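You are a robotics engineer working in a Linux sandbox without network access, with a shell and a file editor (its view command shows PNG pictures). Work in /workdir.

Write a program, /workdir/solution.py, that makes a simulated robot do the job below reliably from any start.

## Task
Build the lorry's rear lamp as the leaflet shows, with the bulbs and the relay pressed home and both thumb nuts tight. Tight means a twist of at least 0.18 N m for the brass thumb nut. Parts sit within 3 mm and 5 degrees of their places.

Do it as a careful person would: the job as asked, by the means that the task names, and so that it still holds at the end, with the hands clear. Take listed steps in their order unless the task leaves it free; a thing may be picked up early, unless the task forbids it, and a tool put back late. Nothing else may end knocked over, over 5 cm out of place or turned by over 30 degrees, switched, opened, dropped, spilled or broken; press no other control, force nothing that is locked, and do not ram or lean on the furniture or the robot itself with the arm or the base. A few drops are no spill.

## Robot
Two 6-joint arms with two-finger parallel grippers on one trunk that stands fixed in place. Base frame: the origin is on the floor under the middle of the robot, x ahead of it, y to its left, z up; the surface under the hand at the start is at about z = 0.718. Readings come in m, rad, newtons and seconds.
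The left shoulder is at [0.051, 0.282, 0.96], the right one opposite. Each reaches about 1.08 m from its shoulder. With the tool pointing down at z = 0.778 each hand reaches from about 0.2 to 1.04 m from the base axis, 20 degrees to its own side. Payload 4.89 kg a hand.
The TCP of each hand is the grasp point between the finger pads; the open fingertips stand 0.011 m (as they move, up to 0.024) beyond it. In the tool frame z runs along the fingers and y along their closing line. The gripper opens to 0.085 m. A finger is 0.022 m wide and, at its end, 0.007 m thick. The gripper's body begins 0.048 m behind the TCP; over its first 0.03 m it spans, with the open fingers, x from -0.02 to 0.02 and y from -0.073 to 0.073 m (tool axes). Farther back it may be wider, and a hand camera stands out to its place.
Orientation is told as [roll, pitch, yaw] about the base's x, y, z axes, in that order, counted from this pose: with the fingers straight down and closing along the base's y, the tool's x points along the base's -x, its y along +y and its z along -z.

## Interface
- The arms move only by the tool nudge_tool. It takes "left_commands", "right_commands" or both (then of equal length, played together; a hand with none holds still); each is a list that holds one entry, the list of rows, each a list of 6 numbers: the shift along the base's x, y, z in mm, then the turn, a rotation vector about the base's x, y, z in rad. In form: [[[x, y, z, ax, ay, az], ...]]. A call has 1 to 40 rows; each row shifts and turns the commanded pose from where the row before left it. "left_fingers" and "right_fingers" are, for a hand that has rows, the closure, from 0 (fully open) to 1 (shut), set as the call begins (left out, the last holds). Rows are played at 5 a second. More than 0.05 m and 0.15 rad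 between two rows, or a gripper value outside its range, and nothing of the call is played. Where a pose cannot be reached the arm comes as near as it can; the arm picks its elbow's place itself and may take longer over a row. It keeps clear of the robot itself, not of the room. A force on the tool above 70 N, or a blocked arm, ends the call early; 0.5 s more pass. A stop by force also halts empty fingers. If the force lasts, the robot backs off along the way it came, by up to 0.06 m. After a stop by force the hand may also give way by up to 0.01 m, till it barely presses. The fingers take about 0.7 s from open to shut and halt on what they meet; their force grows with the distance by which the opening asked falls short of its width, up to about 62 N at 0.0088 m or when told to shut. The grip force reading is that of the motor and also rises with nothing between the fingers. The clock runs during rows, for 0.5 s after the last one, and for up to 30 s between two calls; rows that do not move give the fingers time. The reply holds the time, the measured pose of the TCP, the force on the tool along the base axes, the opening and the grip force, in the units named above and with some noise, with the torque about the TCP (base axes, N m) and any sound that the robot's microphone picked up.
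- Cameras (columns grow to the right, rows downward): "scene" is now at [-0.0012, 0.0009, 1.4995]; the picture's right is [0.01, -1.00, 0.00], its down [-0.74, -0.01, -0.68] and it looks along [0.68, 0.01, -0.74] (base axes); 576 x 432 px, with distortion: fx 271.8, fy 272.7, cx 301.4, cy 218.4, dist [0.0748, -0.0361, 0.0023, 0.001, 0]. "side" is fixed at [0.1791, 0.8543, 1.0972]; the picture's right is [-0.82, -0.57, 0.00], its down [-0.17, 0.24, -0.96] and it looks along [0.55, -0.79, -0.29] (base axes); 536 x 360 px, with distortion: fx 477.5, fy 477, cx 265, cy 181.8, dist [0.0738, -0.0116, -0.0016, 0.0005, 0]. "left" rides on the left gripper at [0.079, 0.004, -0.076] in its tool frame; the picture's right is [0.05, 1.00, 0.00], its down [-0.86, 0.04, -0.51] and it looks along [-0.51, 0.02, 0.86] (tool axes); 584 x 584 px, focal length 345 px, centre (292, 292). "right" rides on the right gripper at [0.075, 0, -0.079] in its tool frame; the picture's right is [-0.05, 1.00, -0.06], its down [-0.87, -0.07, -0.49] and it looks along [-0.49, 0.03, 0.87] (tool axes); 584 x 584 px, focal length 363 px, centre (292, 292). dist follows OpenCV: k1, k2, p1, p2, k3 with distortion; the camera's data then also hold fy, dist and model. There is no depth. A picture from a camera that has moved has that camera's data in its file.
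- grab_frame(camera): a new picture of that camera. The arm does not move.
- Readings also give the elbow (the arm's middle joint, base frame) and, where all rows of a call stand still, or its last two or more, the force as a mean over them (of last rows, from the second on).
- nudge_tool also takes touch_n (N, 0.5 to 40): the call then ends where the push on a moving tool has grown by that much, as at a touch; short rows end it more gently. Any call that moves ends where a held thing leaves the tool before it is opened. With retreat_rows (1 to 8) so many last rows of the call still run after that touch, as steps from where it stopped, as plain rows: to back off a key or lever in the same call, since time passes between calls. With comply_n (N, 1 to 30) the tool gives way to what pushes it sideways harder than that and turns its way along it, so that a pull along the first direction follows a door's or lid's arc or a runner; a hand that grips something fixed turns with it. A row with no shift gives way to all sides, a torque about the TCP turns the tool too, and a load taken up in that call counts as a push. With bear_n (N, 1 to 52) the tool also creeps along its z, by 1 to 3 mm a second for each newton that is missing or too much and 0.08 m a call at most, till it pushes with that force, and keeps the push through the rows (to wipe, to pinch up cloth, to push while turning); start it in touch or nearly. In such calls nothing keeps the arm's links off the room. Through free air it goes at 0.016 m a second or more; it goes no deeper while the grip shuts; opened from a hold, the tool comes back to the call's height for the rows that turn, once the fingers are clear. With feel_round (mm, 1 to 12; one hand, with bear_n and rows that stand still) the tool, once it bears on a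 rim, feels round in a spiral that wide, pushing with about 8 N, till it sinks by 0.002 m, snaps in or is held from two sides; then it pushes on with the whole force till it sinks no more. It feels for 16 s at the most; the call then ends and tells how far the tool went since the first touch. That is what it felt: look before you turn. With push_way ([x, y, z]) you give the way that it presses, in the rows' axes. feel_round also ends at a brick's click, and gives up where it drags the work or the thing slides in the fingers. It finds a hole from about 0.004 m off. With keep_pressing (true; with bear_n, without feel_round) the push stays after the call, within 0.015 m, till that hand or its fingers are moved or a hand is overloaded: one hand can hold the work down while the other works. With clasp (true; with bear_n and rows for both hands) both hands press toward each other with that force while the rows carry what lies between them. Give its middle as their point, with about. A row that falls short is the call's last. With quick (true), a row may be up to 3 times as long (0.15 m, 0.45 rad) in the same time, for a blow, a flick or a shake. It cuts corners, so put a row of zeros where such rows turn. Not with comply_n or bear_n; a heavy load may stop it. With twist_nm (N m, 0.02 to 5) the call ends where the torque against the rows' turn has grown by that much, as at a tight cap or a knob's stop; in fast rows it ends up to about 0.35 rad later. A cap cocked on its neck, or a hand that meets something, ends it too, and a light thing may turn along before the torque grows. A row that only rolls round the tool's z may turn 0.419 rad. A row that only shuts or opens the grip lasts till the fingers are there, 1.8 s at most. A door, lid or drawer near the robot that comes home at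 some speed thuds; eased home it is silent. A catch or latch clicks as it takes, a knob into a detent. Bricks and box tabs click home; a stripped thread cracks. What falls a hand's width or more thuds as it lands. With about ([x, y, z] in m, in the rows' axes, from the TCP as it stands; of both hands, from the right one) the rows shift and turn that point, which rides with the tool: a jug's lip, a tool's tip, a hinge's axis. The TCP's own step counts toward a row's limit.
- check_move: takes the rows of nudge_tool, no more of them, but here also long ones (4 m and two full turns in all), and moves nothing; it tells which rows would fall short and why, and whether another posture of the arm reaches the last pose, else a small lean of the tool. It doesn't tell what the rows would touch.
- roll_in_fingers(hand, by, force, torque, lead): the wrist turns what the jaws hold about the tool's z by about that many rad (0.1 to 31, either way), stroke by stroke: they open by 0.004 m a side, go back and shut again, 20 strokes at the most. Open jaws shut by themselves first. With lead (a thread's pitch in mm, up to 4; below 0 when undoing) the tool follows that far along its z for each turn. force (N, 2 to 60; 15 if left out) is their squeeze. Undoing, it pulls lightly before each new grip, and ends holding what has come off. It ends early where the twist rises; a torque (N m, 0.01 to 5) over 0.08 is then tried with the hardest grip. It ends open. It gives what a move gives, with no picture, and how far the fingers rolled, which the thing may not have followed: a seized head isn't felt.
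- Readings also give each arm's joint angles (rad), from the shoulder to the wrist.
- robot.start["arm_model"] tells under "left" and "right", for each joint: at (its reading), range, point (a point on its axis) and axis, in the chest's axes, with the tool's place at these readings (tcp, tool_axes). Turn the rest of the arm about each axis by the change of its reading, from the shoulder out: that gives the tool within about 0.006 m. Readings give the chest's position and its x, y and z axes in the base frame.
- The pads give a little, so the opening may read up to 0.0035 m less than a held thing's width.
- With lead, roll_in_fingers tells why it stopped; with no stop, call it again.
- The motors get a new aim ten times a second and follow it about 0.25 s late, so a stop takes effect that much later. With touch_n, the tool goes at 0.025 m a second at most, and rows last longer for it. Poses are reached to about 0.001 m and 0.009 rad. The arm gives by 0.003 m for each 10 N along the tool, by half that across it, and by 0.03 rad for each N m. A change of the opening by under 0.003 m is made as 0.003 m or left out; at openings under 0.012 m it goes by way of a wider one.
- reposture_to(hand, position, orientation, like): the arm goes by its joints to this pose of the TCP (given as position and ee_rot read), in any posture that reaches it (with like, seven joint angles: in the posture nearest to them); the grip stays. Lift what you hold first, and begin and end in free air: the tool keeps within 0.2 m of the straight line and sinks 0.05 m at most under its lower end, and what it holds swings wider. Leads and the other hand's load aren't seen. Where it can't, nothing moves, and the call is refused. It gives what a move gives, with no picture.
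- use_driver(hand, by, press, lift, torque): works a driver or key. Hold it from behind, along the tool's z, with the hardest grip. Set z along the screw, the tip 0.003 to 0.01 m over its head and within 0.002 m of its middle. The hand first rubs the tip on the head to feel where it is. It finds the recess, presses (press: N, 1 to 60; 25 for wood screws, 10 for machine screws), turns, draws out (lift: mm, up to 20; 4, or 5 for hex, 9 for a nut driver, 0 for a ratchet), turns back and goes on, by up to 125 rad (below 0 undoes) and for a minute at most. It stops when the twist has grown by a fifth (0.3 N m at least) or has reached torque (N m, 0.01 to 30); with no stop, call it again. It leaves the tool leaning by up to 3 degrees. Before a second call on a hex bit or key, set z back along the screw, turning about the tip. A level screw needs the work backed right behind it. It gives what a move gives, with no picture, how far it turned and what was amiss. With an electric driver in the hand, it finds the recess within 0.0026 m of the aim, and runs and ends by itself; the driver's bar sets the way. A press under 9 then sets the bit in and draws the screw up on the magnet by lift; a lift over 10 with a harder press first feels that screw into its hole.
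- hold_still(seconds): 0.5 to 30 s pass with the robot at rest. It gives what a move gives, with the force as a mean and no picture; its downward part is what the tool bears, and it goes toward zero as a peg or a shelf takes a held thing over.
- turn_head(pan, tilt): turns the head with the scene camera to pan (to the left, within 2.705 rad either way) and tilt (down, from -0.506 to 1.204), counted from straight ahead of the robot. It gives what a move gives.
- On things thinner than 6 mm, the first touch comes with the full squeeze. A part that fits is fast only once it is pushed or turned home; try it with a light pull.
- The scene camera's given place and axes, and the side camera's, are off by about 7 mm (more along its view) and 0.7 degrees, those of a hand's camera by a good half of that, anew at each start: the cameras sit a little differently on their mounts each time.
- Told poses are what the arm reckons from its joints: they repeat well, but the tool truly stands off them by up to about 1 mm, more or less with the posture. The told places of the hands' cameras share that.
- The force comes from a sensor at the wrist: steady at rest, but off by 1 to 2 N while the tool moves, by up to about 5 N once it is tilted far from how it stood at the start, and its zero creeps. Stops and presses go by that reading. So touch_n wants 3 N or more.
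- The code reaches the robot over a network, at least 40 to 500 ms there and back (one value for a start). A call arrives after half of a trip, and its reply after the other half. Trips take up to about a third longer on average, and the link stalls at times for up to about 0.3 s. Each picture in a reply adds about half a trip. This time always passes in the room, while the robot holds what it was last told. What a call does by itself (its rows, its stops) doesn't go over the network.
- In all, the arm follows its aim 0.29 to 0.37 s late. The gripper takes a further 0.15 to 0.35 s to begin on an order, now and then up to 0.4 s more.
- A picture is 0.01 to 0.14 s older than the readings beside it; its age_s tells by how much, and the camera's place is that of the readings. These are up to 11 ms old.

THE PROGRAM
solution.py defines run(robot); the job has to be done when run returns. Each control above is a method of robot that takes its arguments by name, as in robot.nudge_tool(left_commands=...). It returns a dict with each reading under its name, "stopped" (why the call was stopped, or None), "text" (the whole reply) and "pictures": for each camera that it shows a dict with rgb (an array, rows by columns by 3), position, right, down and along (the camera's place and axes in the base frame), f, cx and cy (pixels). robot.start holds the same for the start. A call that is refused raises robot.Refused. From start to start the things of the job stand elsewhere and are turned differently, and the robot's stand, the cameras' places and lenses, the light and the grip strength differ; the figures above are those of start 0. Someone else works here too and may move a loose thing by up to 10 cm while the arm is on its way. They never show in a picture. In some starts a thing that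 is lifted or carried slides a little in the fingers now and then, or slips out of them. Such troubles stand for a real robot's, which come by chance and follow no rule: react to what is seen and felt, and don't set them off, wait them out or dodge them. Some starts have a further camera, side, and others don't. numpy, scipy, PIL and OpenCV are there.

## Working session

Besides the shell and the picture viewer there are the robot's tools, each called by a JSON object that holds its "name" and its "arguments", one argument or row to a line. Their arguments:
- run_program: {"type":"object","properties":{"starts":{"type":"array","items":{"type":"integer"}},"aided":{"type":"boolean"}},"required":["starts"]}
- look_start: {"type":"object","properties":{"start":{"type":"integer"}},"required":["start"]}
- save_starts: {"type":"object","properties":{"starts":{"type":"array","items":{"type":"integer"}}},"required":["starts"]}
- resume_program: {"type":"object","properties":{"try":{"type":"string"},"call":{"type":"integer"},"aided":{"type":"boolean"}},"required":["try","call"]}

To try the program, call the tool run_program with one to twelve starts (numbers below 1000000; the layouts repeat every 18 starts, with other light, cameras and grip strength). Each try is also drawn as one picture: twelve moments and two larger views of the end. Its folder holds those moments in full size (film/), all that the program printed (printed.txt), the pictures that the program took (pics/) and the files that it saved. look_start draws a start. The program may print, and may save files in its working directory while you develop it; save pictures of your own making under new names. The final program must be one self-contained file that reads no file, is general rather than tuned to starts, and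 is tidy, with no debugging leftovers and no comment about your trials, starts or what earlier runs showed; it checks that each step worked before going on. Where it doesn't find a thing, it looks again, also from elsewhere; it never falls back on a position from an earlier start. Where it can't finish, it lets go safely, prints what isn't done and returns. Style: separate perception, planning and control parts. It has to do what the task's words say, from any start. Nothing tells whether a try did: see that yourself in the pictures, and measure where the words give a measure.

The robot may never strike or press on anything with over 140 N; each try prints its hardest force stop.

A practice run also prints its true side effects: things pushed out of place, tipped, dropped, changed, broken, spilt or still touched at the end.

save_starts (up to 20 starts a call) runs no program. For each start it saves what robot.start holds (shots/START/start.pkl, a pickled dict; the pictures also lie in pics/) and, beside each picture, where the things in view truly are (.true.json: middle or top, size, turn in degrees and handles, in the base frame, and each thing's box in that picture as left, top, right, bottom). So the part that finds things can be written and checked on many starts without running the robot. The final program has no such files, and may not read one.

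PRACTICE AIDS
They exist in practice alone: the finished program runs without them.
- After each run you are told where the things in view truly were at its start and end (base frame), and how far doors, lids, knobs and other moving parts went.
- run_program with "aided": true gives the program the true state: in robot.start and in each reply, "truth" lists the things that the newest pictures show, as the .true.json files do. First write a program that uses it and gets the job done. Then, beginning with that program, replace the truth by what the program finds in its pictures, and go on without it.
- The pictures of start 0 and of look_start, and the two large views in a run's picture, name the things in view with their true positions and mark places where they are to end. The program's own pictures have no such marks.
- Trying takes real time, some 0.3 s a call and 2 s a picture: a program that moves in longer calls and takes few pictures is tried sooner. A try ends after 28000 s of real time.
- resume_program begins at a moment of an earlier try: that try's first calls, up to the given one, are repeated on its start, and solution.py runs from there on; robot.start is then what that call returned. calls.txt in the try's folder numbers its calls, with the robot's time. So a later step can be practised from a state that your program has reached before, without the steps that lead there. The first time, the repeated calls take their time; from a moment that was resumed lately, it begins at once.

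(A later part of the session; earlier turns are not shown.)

```bash
cd /workdir; ls; wc -l src/*.py; cat dev/mk.sh
```

```text
__pycache__
dev
dump.py
pics
runs
shots
solution.py
src
src_015
src_019
src_030
start0
   99 src/a_head.py
  300 src/b_shapes.py
  205 src/c_edges.py
  201 src/d_site.py
  299 src/e_parts.py
  110 src/g_reach.py
  156 src/h_plans.py
  145 src/k_control.py
  162 src/m_scout.py
  193 src/n_fitter.py
   50 src/z_job.py
 1920 total
cd /workdir; if [ "$1" = final ]; then cat src/*.py > solution.py; else cat src/*.py dev/logger.py dev/trace.py $1 > solution.py; fi; python3 -m py_compile solution.py
```

```bash
cd /workdir; cat src/a_head.py src/b_shapes.py src/c_edges.py
```

```text
"""Builds the lorry's rear lamp: reflectors, bulbs, lenses, bezel, thumb nuts, relay.

The file has five parts: geometry and the kit's shapes, perception, planning, control and the job.
Lengths are metres; the kit's drawings are in millimetres and are scaled to the kit as it is seen.
"""
import functools
import itertools
from collections import namedtuple

import cv2
import numpy as np
from scipy import ndimage, optimize
from scipy.spatial.transform import Rotation

MM = 0.001
DEG = np.pi / 180
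EX, EY, EZ = np.eye(3)


# ======================================================================================
# Geometry
# ======================================================================================

def unit(v):
    return v / np.maximum(np.linalg.norm(v, axis=-1, keepdims=True), 1e-12)


def norm(v):
    return float(np.linalg.norm(v))


def cross(a, b):
    return np.array([a[1] * b[2] - a[2] * b[1], a[2] * b[0] - a[0] * b[2], a[0] * b[1] - a[1] * b[0]])


def flat(v):
    return np.asarray(v) * [1, 1, 0]


def heading(angle):
    return np.array([np.cos(angle), np.sin(angle), 0.0])


def bearing(v):
    return float(np.arctan2(v[1], v[0]))


def wrap(angle):
    return (angle + np.pi) % (2 * np.pi) - np.pi


def turn(rotvec):
    return cv2.Rodrigues(np.asarray(rotvec, float))[0]


def rotvec_of(matrix):
    return Rotation.from_matrix(matrix).as_rotvec()


def angle_between(a, b):
    return float(np.arctan2(norm(cross(a, b)), np.dot(a, b)))


def swing(a, b):
    """The smallest rotation that takes direction a to direction b."""
    axis = cross(a, b)
    if norm(axis) < 1e-9:
        axis = cross(a, EX if abs(a[0]) < 0.9 else EY)
    return turn(unit(axis) * angle_between(a, b))


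class Pose:
    """A place p and axes R (columns)."""

    def __init__(self, p=(0, 0, 0), R=np.eye(3)):
        self.p, self.R = np.array(p, float), np.array(R, float)

    x = property(lambda self: self.R[:, 0])
    y = property(lambda self: self.R[:, 1])
    z = property(lambda self: self.R[:, 2])

    def __matmul__(self, other):
        return Pose(self.p + self.R @ other.p, self.R @ other.R)

    def inverse(self):
        return Pose(-self.R.T @ self.p, self.R.T)

    def to_world(self, points):
        return np.asarray(points) @ self.R.T + self.p

    def to_local(self, points):
        return (np.asarray(points) - self.p) @ self.R

    def shifted(self, by):
        return Pose(self.p + by, self.R)

    def turned(self, R, about=None):
        about = self.p if about is None else about
        return Pose(about + R @ (self.p - about), R @ self.R)


# ======================================================================================
# The kit and the hand as shapes
# ======================================================================================

def ring(radius, z, x=0.0, y=0.0, count=48):
    a = np.linspace(0, 2 * np.pi, count + 1)
    return np.column_stack([x + radius * np.cos(a), y + radius * np.sin(a), np.full(count + 1, float(z))])


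def lathe(*profile):
    return np.vstack([ring(radius, z) for radius, z in profile])


def block(xs, ys, zs):
    return np.array(list(itertools.product(xs, ys, zs)), float)


def oblong(x, y, half_x, half_y, z):
    return np.array([(x + i * half_x, y + j * half_y, z) for i, j in ((-1, -1), (1, -1), (1, 1), (-1, 1), (-1, -1))])


def rounded_block(half_x, half_y, low, high, radius):
    ball = unit(block((-1, -0.4, 0, 0.4, 1), (-1, -0.4, 0, 0.4, 1), (-1, -0.4, 0, 0.4, 1)))
    core = np.array([half_x, half_y, (high - low) / 2]) - radius
    return np.vstack([corner * core + radius * ball[(ball * corner >= 0).all(1)]
                      for corner in block((-1, 1), (-1, 1), (-1, 1))]) + EZ * (low + high) / 2


def inside_hull(hull, uv, margin):
    """Which pixels lie deeper than the margin inside a convex polygon."""
    sides = unit(np.roll(hull, -1, 0) - hull)
    inward = np.column_stack([-sides[:, 1], sides[:, 0]])
    return (uv @ inward.T - (hull * inward).sum(1)).min(1) > margin


class Shape:
    """Convex solids, which give a silhouette, and marks: edge lines that show from the side they face."""

    def __init__(self, size, solids=(), marks=(), middle=(0, 0, 0)):
        self.solids = [np.asarray(solid, float) * size for solid in solids]
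        self.marks = [(np.asarray(line, float) * size, facing) for line, facing in marks]
        self.middle = np.array(middle, float) * size

    def edge_points(self, pose, view, spacing):
        """Points about `spacing` pixels apart on the edges, and the edges' directions, in the shape's axes."""
        eye = pose.to_local(view.eye.p)
        lines, hulls = [], []
        for solid in self.solids:
            uv = view.project(pose.to_world(solid))
            order = cv2.convexHull(uv.astype(np.float32), returnPoints=False)[:, 0]
            hulls.append(uv[order])
            lines.append(solid[np.r_[order, order[0]]])
        lines += [line for line, facing in self.marks if unit(eye - line.mean(0)) @ facing > 0.12]
        points, directions = [np.zeros((0, 3))], [np.zeros((0, 3))]
        for index, line in enumerate(lines):
            uv = view.project(pose.to_world(line))
            length = np.r_[0, np.cumsum(np.minimum(np.linalg.norm(np.diff(uv, axis=0), axis=1), 900) + 1e-9)]
            at = np.interp(np.arange(spacing / 2, length[-1], spacing), length, np.arange(len(line)))
            piece = np.minimum(at.astype(int), len(line) - 2)
            along = line[piece + 1] - line[piece]
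            here = line[piece] + along * (at - piece)[:, None]
            keep = np.full(len(here), True)
            if index < len(hulls) and len(hulls) > 1:
                pixels = view.project(pose.to_world(here))
                for hull in hulls[:index] + hulls[index + 1:]:
                    keep &= ~inside_hull(hull, pixels, 0.0)
            points.append(here[keep])
            directions.append(unit(along[keep]))
        return np.vstack(points), np.vstack(directions)


class Solid:
    """A box, or a cylinder along z, by the pose of its middle and its half sizes."""

    def __init__(self, pose, half, is_round=False):
        self.pose, self.half, self.is_round = pose, np.array(half, float), is_round
        self.top = pose.p[2] + np.abs(pose.R[2]) @ self.half

    @classmethod
    def box(cls, extents, size=1.0):
        return cls(Pose(np.mean(extents, 1) * size), np.ptp(extents, axis=1) * size / 2)

    @classmethod
    def cylinder(cls, radius, heights, size, at=(0, 0)):
        return cls(Pose(np.r_[at, np.mean(heights)] * size), np.r_[radius, radius, np.ptp(heights) / 2] * size, True)

    def placed(self, frame, margin=0.0):
        return Solid(frame @ self.pose, self.half + margin, self.is_round)

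    def corners(self):
        rim = ring(1, 0, count=12)[:-1] if self.is_round else block((-1, 1), (-1, 1), (0,))
        return self.pose.to_world(np.vstack([rim - EZ, rim + EZ]) * self.half)


class Obstacles:
    """Solids to keep clear of."""

    def __init__(self, solids):
        self.p, self.R = (np.array([getattr(solid.pose, key) for solid in solids]) for key in "pR")
        self.half, self.is_round, self.top = (np.array([getattr(solid, key) for solid in solids])
                                              for key in ("half", "is_round", "top"))

    def distances(self, points, above=-np.inf):
        """Each point's distance from the nearest solid whose top is above that height; below zero inside one."""
        middle = points.mean(0)
        reach = np.linalg.norm(points - middle, axis=1).max()
        outside = np.abs(np.einsum("si,sij->sj", middle - self.p, self.R)) - self.half
        near = (np.linalg.norm(np.maximum(outside, 0), axis=1) < reach + 0.05) & (self.top > above)
        if not near.any():
            return np.full(len(points), 0.05)
        q, is_round = np.abs((points - self.p[near, None]) @ self.R[near]), self.is_round[near]
        q[is_round, :, 0], q[is_round, :, 1] = np.hypot(q[is_round, :, 0], q[is_round, :, 1]), 0
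        q -= self.half[near, None]
        return (np.sqrt((np.maximum(q, 0) ** 2).sum(-1)) + np.minimum(q.max(-1), 0)).min(0)


OPEN = 0.085
TOOL_DOWN = np.diag([-1.0, 1.0, -1.0])


def fingertip(opening):
    """How far the fingertips stand beyond the TCP."""
    return np.sqrt(0.05715 ** 2 - (opening / 2 - 0.0056) ** 2) - 0.0332


def finger_sections(opening):
    """Cross-sections of one finger from its tip to the palm: z, half width, inner y, outer y in tool axes."""
    half, tip = opening / 2, fingertip(opening)
    drawn = MM * np.array([(0, 11, 0, 7.5), (-8, 11, 0, 11), (-37, 11, 0, 14), (-39, 19.5, 0, 16), (-46, 19.5, -2, 32)])
    return np.vstack([drawn + [tip, 0, half, half], (-0.085, 0.0195, 0.008, 0.052 + half / 2)])


def hand_pieces(opening, margin=0.0012):
    """Convex pieces that cover the fingers and the palm, in tool axes."""
    slices = [block((-x - margin, x + margin), (inner - margin, outer + margin), (z + margin,))
              for z, x, inner, outer in finger_sections(opening)]
    fingers = [np.vstack(pair) * [1, side, 1] for pair in zip(slices, slices[1:]) for side in (1, -1)]
    return fingers + [block((-0.022, 0.022), (-0.05, 0.05), (-0.085, -0.055))]


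SOCKETS = [(-80, 24), (0, 24), (80, 24)]
LENS_COLOURS = ["amber", "red", "white"]
STUDS = [(-146.5, 24), (146.5, 24)]
RELAY_SOCKET = (40, -42)
RACK_HOLES = [(-250, -35), (-250, 24), (-250, 83)]
POCKET = (340, 140)
TABLE = ((-1500, 1500), (-1500, 1500), (-100, -24))
BOARD = ((-390, 390), (-96, 204), (-100, -15))
RACK = ((-266.5, -233.5), (-52, 100), (-15, 1))
POCKET_BLOCK = ((320, 360), (120, 160), (-15, 0))
PLATE = ((-165, 165), (-66, 66), (-100, 0))
RIBS = [((x - 5, x + 5), (125, 185), (-15, -5)) for x in (-80, 80)]
RELAY_BLOCK = ((22, 58), (-60, -24), (0, 8))
SOCKET_TOP, STUD_TOP, RELAY_SEAT = 19, 27, 8
GLOBE, BULB_TOP, RELAY_TOP, BLADES = 34, 47, 30, 11
LEAFLET_SLOPE = 60 * DEG


Grip = namedtuple("Grip", "pose width cost")


def grips_across(size, width, height, limits, pads, leans=(0, 12, 24, 35, 45, 55, 90, 135, 180), spins=(0,)):
    """Grips that close squarely across a part's axis at about this height, with the hand leaning off that axis.

    `pads` lists how far the fingertips reach past the axis and how far they are set aside towards the part's top.
    They stay within the limits of height. A grip's pose is that of the tool in the part's axes.
    """
    grips = []
    for spin, lean, (depth, aside) in itertools.product(spins, np.union1d(leans, np.negative(leans)) * DEG, pads):
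        R = turn(EZ * spin * DEG) @ turn(EY * lean) @ TOOL_DOWN
        tip = EZ * height * size + R @ [aside if lean > 0 else -aside, 0, depth] * MM
        corner = 0.011 * abs(np.sin(lean))
        if np.cos(lean) > 0.1:
            tip[2] = max(tip[2], limits[0] * size + corner)
        elif np.cos(lean) < -0.1:
            tip[2] = min(tip[2], limits[1] * size - corner)
        cost = 0.15 * (pads[0][0] - depth) + 0.06 * abs(aside) + 0.5 * max(5 - abs(depth), 0) ** 2
        grips.append(Grip(Pose(tip - R[:, 2] * fingertip(width * size), R), width * size, cost))
    return grips


def grips_aslant(size, width, height, slants):
    """Grips whose closing line slants toward a part's axis, for one that lies where no square grip has room."""
    turns = [turn(EZ * side * DEG) @ turn(EX * way * slant * DEG) @ turn(EY * lean * DEG)
             for side, way, slant, lean in itertools.product(range(0, 360, 90), (1, -1), slants, range(45, 136, 15))]
    return [Grip(Pose(EZ * height * size + R[:, 2] * (depth * MM - fingertip(width * size)), R), width * size, cost)
            for R in turns for depth, cost in ((8, 8.0), (0, 10.0))]


def grips_along(rest, size):
    """Grips from above and from end to end, for a bulb that lies against something."""
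    grips = []
    for skew, aside in ((0, 0), (0, 4), (0, -4), (12, -4), (-12, 4), (24, -5), (-24, 5)):
        width = (14.2 + 33.5 * np.cos(skew * DEG) + 7 * abs(np.sin(skew * DEG))) * size
        over = rest.inverse() @ Pose(R=turn(EZ * (skew - 90) * DEG))
        place = (aside * MM, 13 * size - width / 2, 3 * MM + fingertip(width))
        grips += [Grip(over @ Pose(place, turn(EZ * spin) @ TOOL_DOWN), width, 1.5) for spin in (0, np.pi)]
    return grips


class Kind:
    """One kind of part. Its origin is the middle of its foot, and z is its axis.

    `body` lists the solids that it fills. `tilts` are the angles between its axis and the vertical at which it
    rests on a level surface, the usual one first, and `yaws` are those at which it then looks different.
    A turn about its axis by `symmetry` degrees leaves it as it was.
    """

    def __init__(self, name, shape, body, grips, tilts, yaws=range(0, 360, 30), symmetry=15):
        self.name, self.shape, self.body, self.grips, self.tilts, self.yaws = name, shape, body, grips, tilts, yaws
        self.spins = [Pose(R=turn(EZ * spin * DEG)) for spin in range(0, 360, symmetry)]
        self.is_round = all(solid.is_round for solid in body)
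        self.points = np.vstack([solid.corners() for solid in body])
        self.radius = np.linalg.norm(self.points - shape.middle, axis=1).max()
        self.height = self.points[:, 2].max()
        grid = block(*np.linspace(self.points.min(0), self.points.max(0), 15)[1::2].T)
        self.filling = grid[Obstacles(body).distances(grid) < 0]

    def middle(self, pose):
        return pose.to_world(self.shape.middle)

    def resting(self, R, floor=np.zeros(3)):
        """The pose with these axes whose lowest point is on the floor and whose middle is over that point of it."""
        return Pose(floor - flat(R @ self.shape.middle) - EZ * (self.points @ R[2]).min(), R)

    def can_rest(self, pose):
        return np.isclose(angle_between(pose.z, EZ) / DEG, (0, *self.tilts), atol=1).any()

    def rests(self, tilts, yaws=None):
        return [self.resting(turn(EZ * yaw * DEG) @ turn(EY * tilt * DEG))
                for tilt in tilts for yaw in ([0] if self.is_round and tilt % 180 == 0 else yaws or self.yaws)]


class Kit:
    """The kit's shapes at one scale.

    The housing's origin is the middle of its plate's top, with x to the right and y away from the robot;
    the board with its racks is drawn as it lies under the housing at the start.
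    """

    def __init__(self, scale):
        self.scale = scale
        self.mm = size = scale * MM

        def drums(*steps):
            return [Solid.cylinder(radius, heights, size) for radius, heights in steps]

        def faces(way, *rings):
            return [(ring(*circle), way * EZ) for circle in rings]

        self.housing = Shape(size, [rounded_block(165, 66, -15, 0.2, 2.4)],
                             faces(1, *[(8.25, SOCKET_TOP, *at) for at in SOCKETS])
                             + [(oblong(*RELAY_SOCKET, 18, 18, RELAY_SEAT), EZ)])

        shape = Shape(size, [lathe((24.9, 0), (24.9, 24.6), (24.2, 25.8))],
                      faces(1, (23.4, 26)) + faces(0.135, (10.6, 1.5)) + faces(-1, (10.6, 0), (24.9, 0)), (0, 0, 20))
        grips = grips_across(size, 49.6, 16, (3, 23), [(10, 0), (6, 4)])
        self.reflector = Kind("reflector", shape, drums((25, (0, 26))), grips, (0, 180, 90))

        shape = Shape(size, [lathe((31.5, 0), (31.5, 3.5)), lathe((27.5, 3.5), (27.5, 52.2), (21.5, 55.6))],
                      faces(0.2, (10, 56.2), (20, 56.2)) + faces(-1, (25.5, 0), (31.5, 0)), (0, 0, 40))
        grips = grips_across(size, 55, 34, (8, 53), [(14, 0), (6, 4)])
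        self.lens = Kind("lens", shape, drums((31.5, (0, 4)), (27.5, (4, 56))), grips, (0, 180, 94.5))

        shape = Shape(size, [lathe((13, 5), (13, 14.6)), lathe((9, 0), (9, 5.5))],
                      faces(1, (13, 14.6), (3, 14.8)) + faces(-1, (9, 0), (3, 0), (13, 5)), (0, 0, 10))
        grips = grips_across(size, 26, 10, (3.5, 12.5), [(6, 0), (6, 4), (6, -4)])
        self.nut = Kind("thumb nut", shape, drums((9, (0, 5)), (13, (5, 15))), grips, (0, 180, 90))

        globe = lathe((7.5, 19), (11.5, 26.5), (13, GLOBE), (11.5, 41), (7, 45.5), (1, BULB_TOP))
        self.globe = Shape(size, [globe], middle=(0, 0, GLOBE))
        shape = Shape(size, [globe, lathe((5.5, 0), (7.5, 2), (7.5, 19.5))],
                      faces(99, (7.5, 19)) + faces(-99, (7.5, 19)), (0, 0, GLOBE))
        grips = grips_across(size, 25.2, GLOBE, (0, 99), [(8, 0), (8, 4), (7.5, -4), (6, -5), (4.5, 0), (3, 0)],
                             (0, 25, 35, 45, 55, 80, 100))
        grips += grips_across(size, 15, 7, (-9, 99), [(4.5, 0)], (55, 80, 100, 125))
        self.bulb = Kind("bulb", shape, drums((6.7, (0, BULB_TOP)), (11, (26, 41)), (12.4, (32, 36))), grips, (80, 172))
        self.bulb.grips += grips_along(self.bulb.rests(self.bulb.tilts)[0], size)

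        cube = rounded_block(14, 14, 0, RELAY_TOP, 2)
        blades = [((x - dx, x + dx), (y - dy, y + dy), (-BLADES, 0))
                  for x, y, dx, dy in ((-7.5, 2, 0.5, 3.15), (7.5, 2, 0.5, 3.15), (0, -7.5, 3.15, 0.5))]
        self.blades = Shape(size, [block(*blade) for blade in blades])
        body = [Solid.box(box, size) for box in [((-14, 14), (-14, 14), (0, RELAY_TOP))] + blades]
        grips = grips_across(size, 28, 17, (3.5, 27), [(9, 0), (4, 0), (-4, 0)], spins=range(0, 360, 90))
        grips += grips_across(size, 28, 17, (3.5, 27), [(7, 0)], (70, 110), range(0, 360, 90))
        grips += grips_aslant(size, RELAY_TOP + BLADES, (RELAY_TOP - BLADES) / 2, [90])
        grips += grips_aslant(size, 39, RELAY_TOP / 2, [35, 145])
        shape = Shape(size, [cube], middle=(0, 0, 15))
        self.relay = Kind("relay", shape, body, grips, (90, 180, 0), range(0, 90, 18), 360)

        tab = np.array([(114, -13.5, 10), (160, -13.5, 10), (160, 13.5, 10), (114, 13.5, 10)])
        marks = faces(1, *[(radius, 10, x) for x, _ in SOCKETS for radius in (28.8, 34.2)],
                      *[(4.4, 10, x) for x, _ in STUDS]) + [(tab, EZ), (tab * [-1, 1, 1], EZ)]
        body = [Solid.cylinder(36, (0, 10), size, (x, 0)) for x, _ in SOCKETS]
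        body.append(Solid.box(((-160, 160), (-13.5, 13.5), (0, 10)), size))
        grips = grips_across(size, 72, 5, (-1, 10), [(6, 4), (3, 4)], (0, 10, 20, 30), range(-45, 46, 15))
        self.bezel = Kind("bezel", Shape(size, [], marks, (0, 0, 5)), body, grips, (0,), range(0, 180, 4), 180)


# ======================================================================================
# Perception: pictures and the fitting of shapes to their edges
# ======================================================================================

def sample(image, uv):
    """Bilinear look-up at pixel places of any array shape; zero outside the image."""
    places = np.ascontiguousarray(uv, np.float32).reshape(-1, 2)
    count = len(places)
    places = np.pad(places, ((0, -count % 1024 or 1024 * (count == 0)), (0, 0)))
    values = cv2.remap(image, places.reshape(-1, 1024, 2), None, cv2.INTER_LINEAR)
    return values.reshape((-1,) + image.shape[2:])[:count].reshape(np.shape(uv)[:-1] + image.shape[2:])


def blur(image, sigma):
    return cv2.GaussianBlur(image, (0, 0), sigma) if sigma else image


def edge_field(rgb):
    """Sharp edges as (cos 2a, sin 2a) of their normal's angle a, near length 1 whatever their contrast."""
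    r, g, b = np.moveaxis(rgb.astype(np.float32), 2, 0)
    xx = xy = yy = 0
    for channel in ((r + g + b) / 3, (r - b) / 2, (2 * g - r - b) / 4):
        band = blur(channel, 0.9) - 0.8 * blur(channel, 3.0)
        gx, gy = (cv2.Scharr(band, cv2.CV_32F, i, 1 - i) / 32 for i in (1, 0))
        grain = np.hypot(np.percentile(np.hypot(gx, gy)[:len(gx) // 2], 40), 0.15) ** 2
        xx, xy, yy = xx + gx * gx / grain, xy + gx * gy / grain, yy + gy * gy / grain
    strength = (xx + yy).astype(np.float32)
    peak = cv2.dilate(strength, cv2.getStructuringElement(cv2.MORPH_ELLIPSE, (5, 5)))
    return (np.dstack([xx - yy, 2 * xy]) / (peak + 30)[..., None]).astype(np.float32)


class View:
    """One picture with its camera. `clear` is 1 where the hand's own fingers don't hide the room."""

    def __init__(self, picture, mount_error=Pose(), tool=None, opening=None):
        self.rgb = np.ascontiguousarray(picture["rgb"])
        axes = np.array([picture["right"], picture["down"], picture["along"]], float).T
        self.told = Pose(picture["position"], Rotation.from_matrix(axes).as_matrix())
        self.eye = self.told @ mount_error
        self.f = np.array([picture["f"], picture.get("fy", picture["f"])], float)
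        self.centre = np.array([picture["cx"], picture["cy"]]) - 0.5
        self.distortion = picture.get("dist")
        self.tool, self.opening = tool, opening
        self.clear = np.zeros(self.rgb.shape[:2], np.uint8)
        self._edges = {}
        self.mask_hand()

    def mask_hand(self):
        self.clear[3:-3, 3:-3] = 1
        if self.tool is not None:
            for piece in hand_pieces(self.opening):
                self.hide(self.tool.to_world(piece))

    def hide(self, points):
        """Leaves out the part of the picture that the hull of these points covers."""
        points = points[self.depth(points) > 0.01]
        if len(points) > 2:
            hull = cv2.convexHull(np.clip(self.project(points), -9000, 9000).round().astype(np.int32))
            cv2.fillConvexPoly(self.clear, hull, 0)

    def depth(self, points):
        return (points - self.eye.p) @ self.eye.z

    def project(self, points):
        q = self.eye.to_local(points)
        xy = q[..., :2] / np.maximum(q[..., 2:], 1e-4)
        if self.distortion is not None:
            r2 = np.minimum((xy * xy).sum(-1, keepdims=True), 2.5)
            xy = xy * (1 + self.distortion[0] * r2 + self.distortion[1] * r2 * r2)
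        return xy * self.f + self.centre

    def sees(self, points):
        return sample(self.clear, self.project(points)) > 0

    def colours(self, points):
        return sample(self.rgb, self.project(points)).astype(np.float32)

    def edges(self, spread=0.0):
        if spread not in self._edges:
            self._edges[spread] = (blur(self.edges(), spread) * np.float32(np.hypot(1, spread)) if spread
                                   else edge_field(self.rgb))
        return self._edges[spread]


class Outline:
    """The visible edges of a shape in one view: points in the room, their pixels and picture normals."""

    def __init__(self, shape, pose, view, spacing=2.5, whole=False):
        local, along = shape.edge_points(pose, view, spacing)
        points = pose.to_world(local)
        uv = view.project(points)
        tangent = unit(view.project(pose.to_world(local + 1e-4 * along)) - uv)
        keep = np.full(len(uv), True) if whole else sample(view.clear, uv) > 0
        self.view, self.share = view, keep.mean() if len(keep) else 0.0
        self.points, self.uv = points[keep], uv[keep]
        self.normal = tangent[keep][:, ::-1] * [1, -1]
        nx, ny = self.normal.T
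        self.code = np.stack([nx * nx - ny * ny, 2 * nx * ny], -1).astype(np.float32)

    def evidence(self, uv, spread=0.0):
        return (sample(self.view.edges(spread), uv) * self.code).sum(-1)

    def support(self, evidence):
        """The mean evidence in the direction of edge that has the least, so that stripes don't pass for a part."""
        weights = np.exp(2 * self.code @ ring(1, 0, count=6)[:-1, :2].T).astype(np.float32)
        return (evidence @ (weights / weights.sum(0))).min(-1)

    def pull(self):
        """Pixels along the normal for each metre that a point moves along the base axes."""
        eye = self.view.eye
        q = eye.to_local(self.points)
        n = self.normal * self.view.f
        return np.column_stack([n, -(n * q[:, :2]).sum(1) / q[:, 2]]) / q[:, 2:] @ eye.R.T


def match(shape, pose, views):
    """How well the pictures' edges bear the shape out, from about 0 to 1."""
    lines = [line for line in (Outline(shape, pose, view) for view in views) if line.share > 0.25]
    if not lines:
        return 0.0
    scores = [line.support(line.evidence(line.uv)) for line in lines]
    return float(np.average(scores, weights=[line.share for line in lines]))


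def explained(shape, pose, views):
    """How much of the pictures' edges the shape accounts for."""
    return sum((line.evidence(line.uv) - 0.15).sum() for line in (Outline(shape, pose, view) for view in views))


def scan(shape, pose, views, shifts, spread=1.0, spacing=5.0):
    """The match for each of many small shifts of the pose."""
    total, weight = np.zeros(len(shifts)), np.full(len(shifts), 0.2)
    for view in views:
        line = Outline(shape, pose, view, spacing, whole=True)
        if len(line.uv):
            slopes = np.array([view.project(line.points + MM * axis) - line.uv for axis in np.eye(3)]) / MM
            uv = (shifts.astype(np.float32) @ slopes.reshape(3, -1).astype(np.float32)).reshape(len(shifts), -1, 2)
            uv += line.uv.astype(np.float32)
            seen = sample(view.clear, uv)
            total += line.support(line.evidence(uv, spread) * seen)
            weight += seen.mean(1)
    return total / weight


def freedoms(shifts=(), turns=()):
    """Ways in which a fit may move a pose; each vector's length is how far it is expected to."""
    return np.array([np.r_[v, 0, 0, 0] for v in shifts] + [np.r_[0, 0, 0, v] for v in turns], float).T


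def solve_on_edges(lines, jacobian, state, window):
    """One robust step for unknowns with unit priors: each outline point goes to its likeliest edge."""
    offsets = np.arange(-2.5 * window - 1, 2.5 * window + 1.1, 1.0)
    profile = np.hstack([line.evidence(line.uv + offsets[:, None, None] * line.normal) for line in lines]).T
    before, here, after = profile[:, :-2], profile[:, 1:-1], profile[:, 2:]
    height = np.where((here >= before) & (here > after) & (here > 0.1), here, 0)
    place = offsets[1:-1] + np.clip(0.5 * (after - before) / np.maximum(2 * here - before - after, 1e-6), -0.5, 0.5)
    rows, step = np.arange(len(profile)), np.zeros(len(state))
    for width in window * np.array([1.0, 0.8, 0.6, 0.5]):
        miss = place - (jacobian @ step)[:, None]
        liking = height / (1 + (miss / width) ** 2)
        best = liking.argmax(1)
        weighted = jacobian.T * liking[rows, best] ** 2 / (1 + window ** 2)
        step = np.linalg.solve(weighted @ jacobian + np.eye(len(state)), weighted @ place[rows, best] - state)
    return step


def fit(shape, pose, views, free, windows=(3.0, 2.0, 1.3, 1.0), about=None):
    """Moves the pose within its freedoms until the outline lies on the edges. Gives the pose and its match."""
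    start, state = pose, np.zeros(free.shape[1])
    about = pose.to_world(shape.middle) if about is None else about
    for window in windows:
        lines = [line for line in (Outline(shape, pose, view) for view in views) if len(line.uv) > 8]
        if not lines:
            return pose, 0.0
        pulls, points = np.vstack([line.pull() for line in lines]), np.vstack([line.points for line in lines])
        jacobian = np.hstack([pulls, np.cross(points - about - (free @ state)[:3], pulls)]) @ free
        state = state + solve_on_edges(lines, jacobian, state, window)
        twist = free @ state
        pose = start.turned(turn(twist[3:]), about).shifted(twist[:3])
    return pose, match(shape, pose, views)


def lattice(*reaches):
    """All sums of steps along the given (direction, reach, step) triples."""
    total = np.zeros((1, 3))
    for way, reach, step in reaches:
        steps = np.outer(np.arange(-int(reach / step), int(reach / step) + 1) * step, way)
        total = (total[:, None] + steps[None]).reshape(-1, 3)
    return total


def likeliest(shape, guesses, views, shifts, spread=1.0, spacing=5.0):
    """Each guess at its best shift, the best match first."""
    scans = [(scan(shape, guess, views, shifts, spread, spacing), guess) for guess in guesses]
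    scans.sort(key=lambda found: -found[0].max())
    return [guess.shifted(shifts[scores.argmax()]) for scores, guess in scans]


def search(shape, guesses, views, shifts, free, spread=1.0, spacing=5.0):
    """Scans round each guess, fits the best few and gives the best pose with its match."""
    fits = [fit(shape, pose, views, free(pose) if callable(free) else free)
            for pose in likeliest(shape, guesses, views, shifts, spread, spacing)[:3]]
    return max(fits, key=lambda found: found[1])
```

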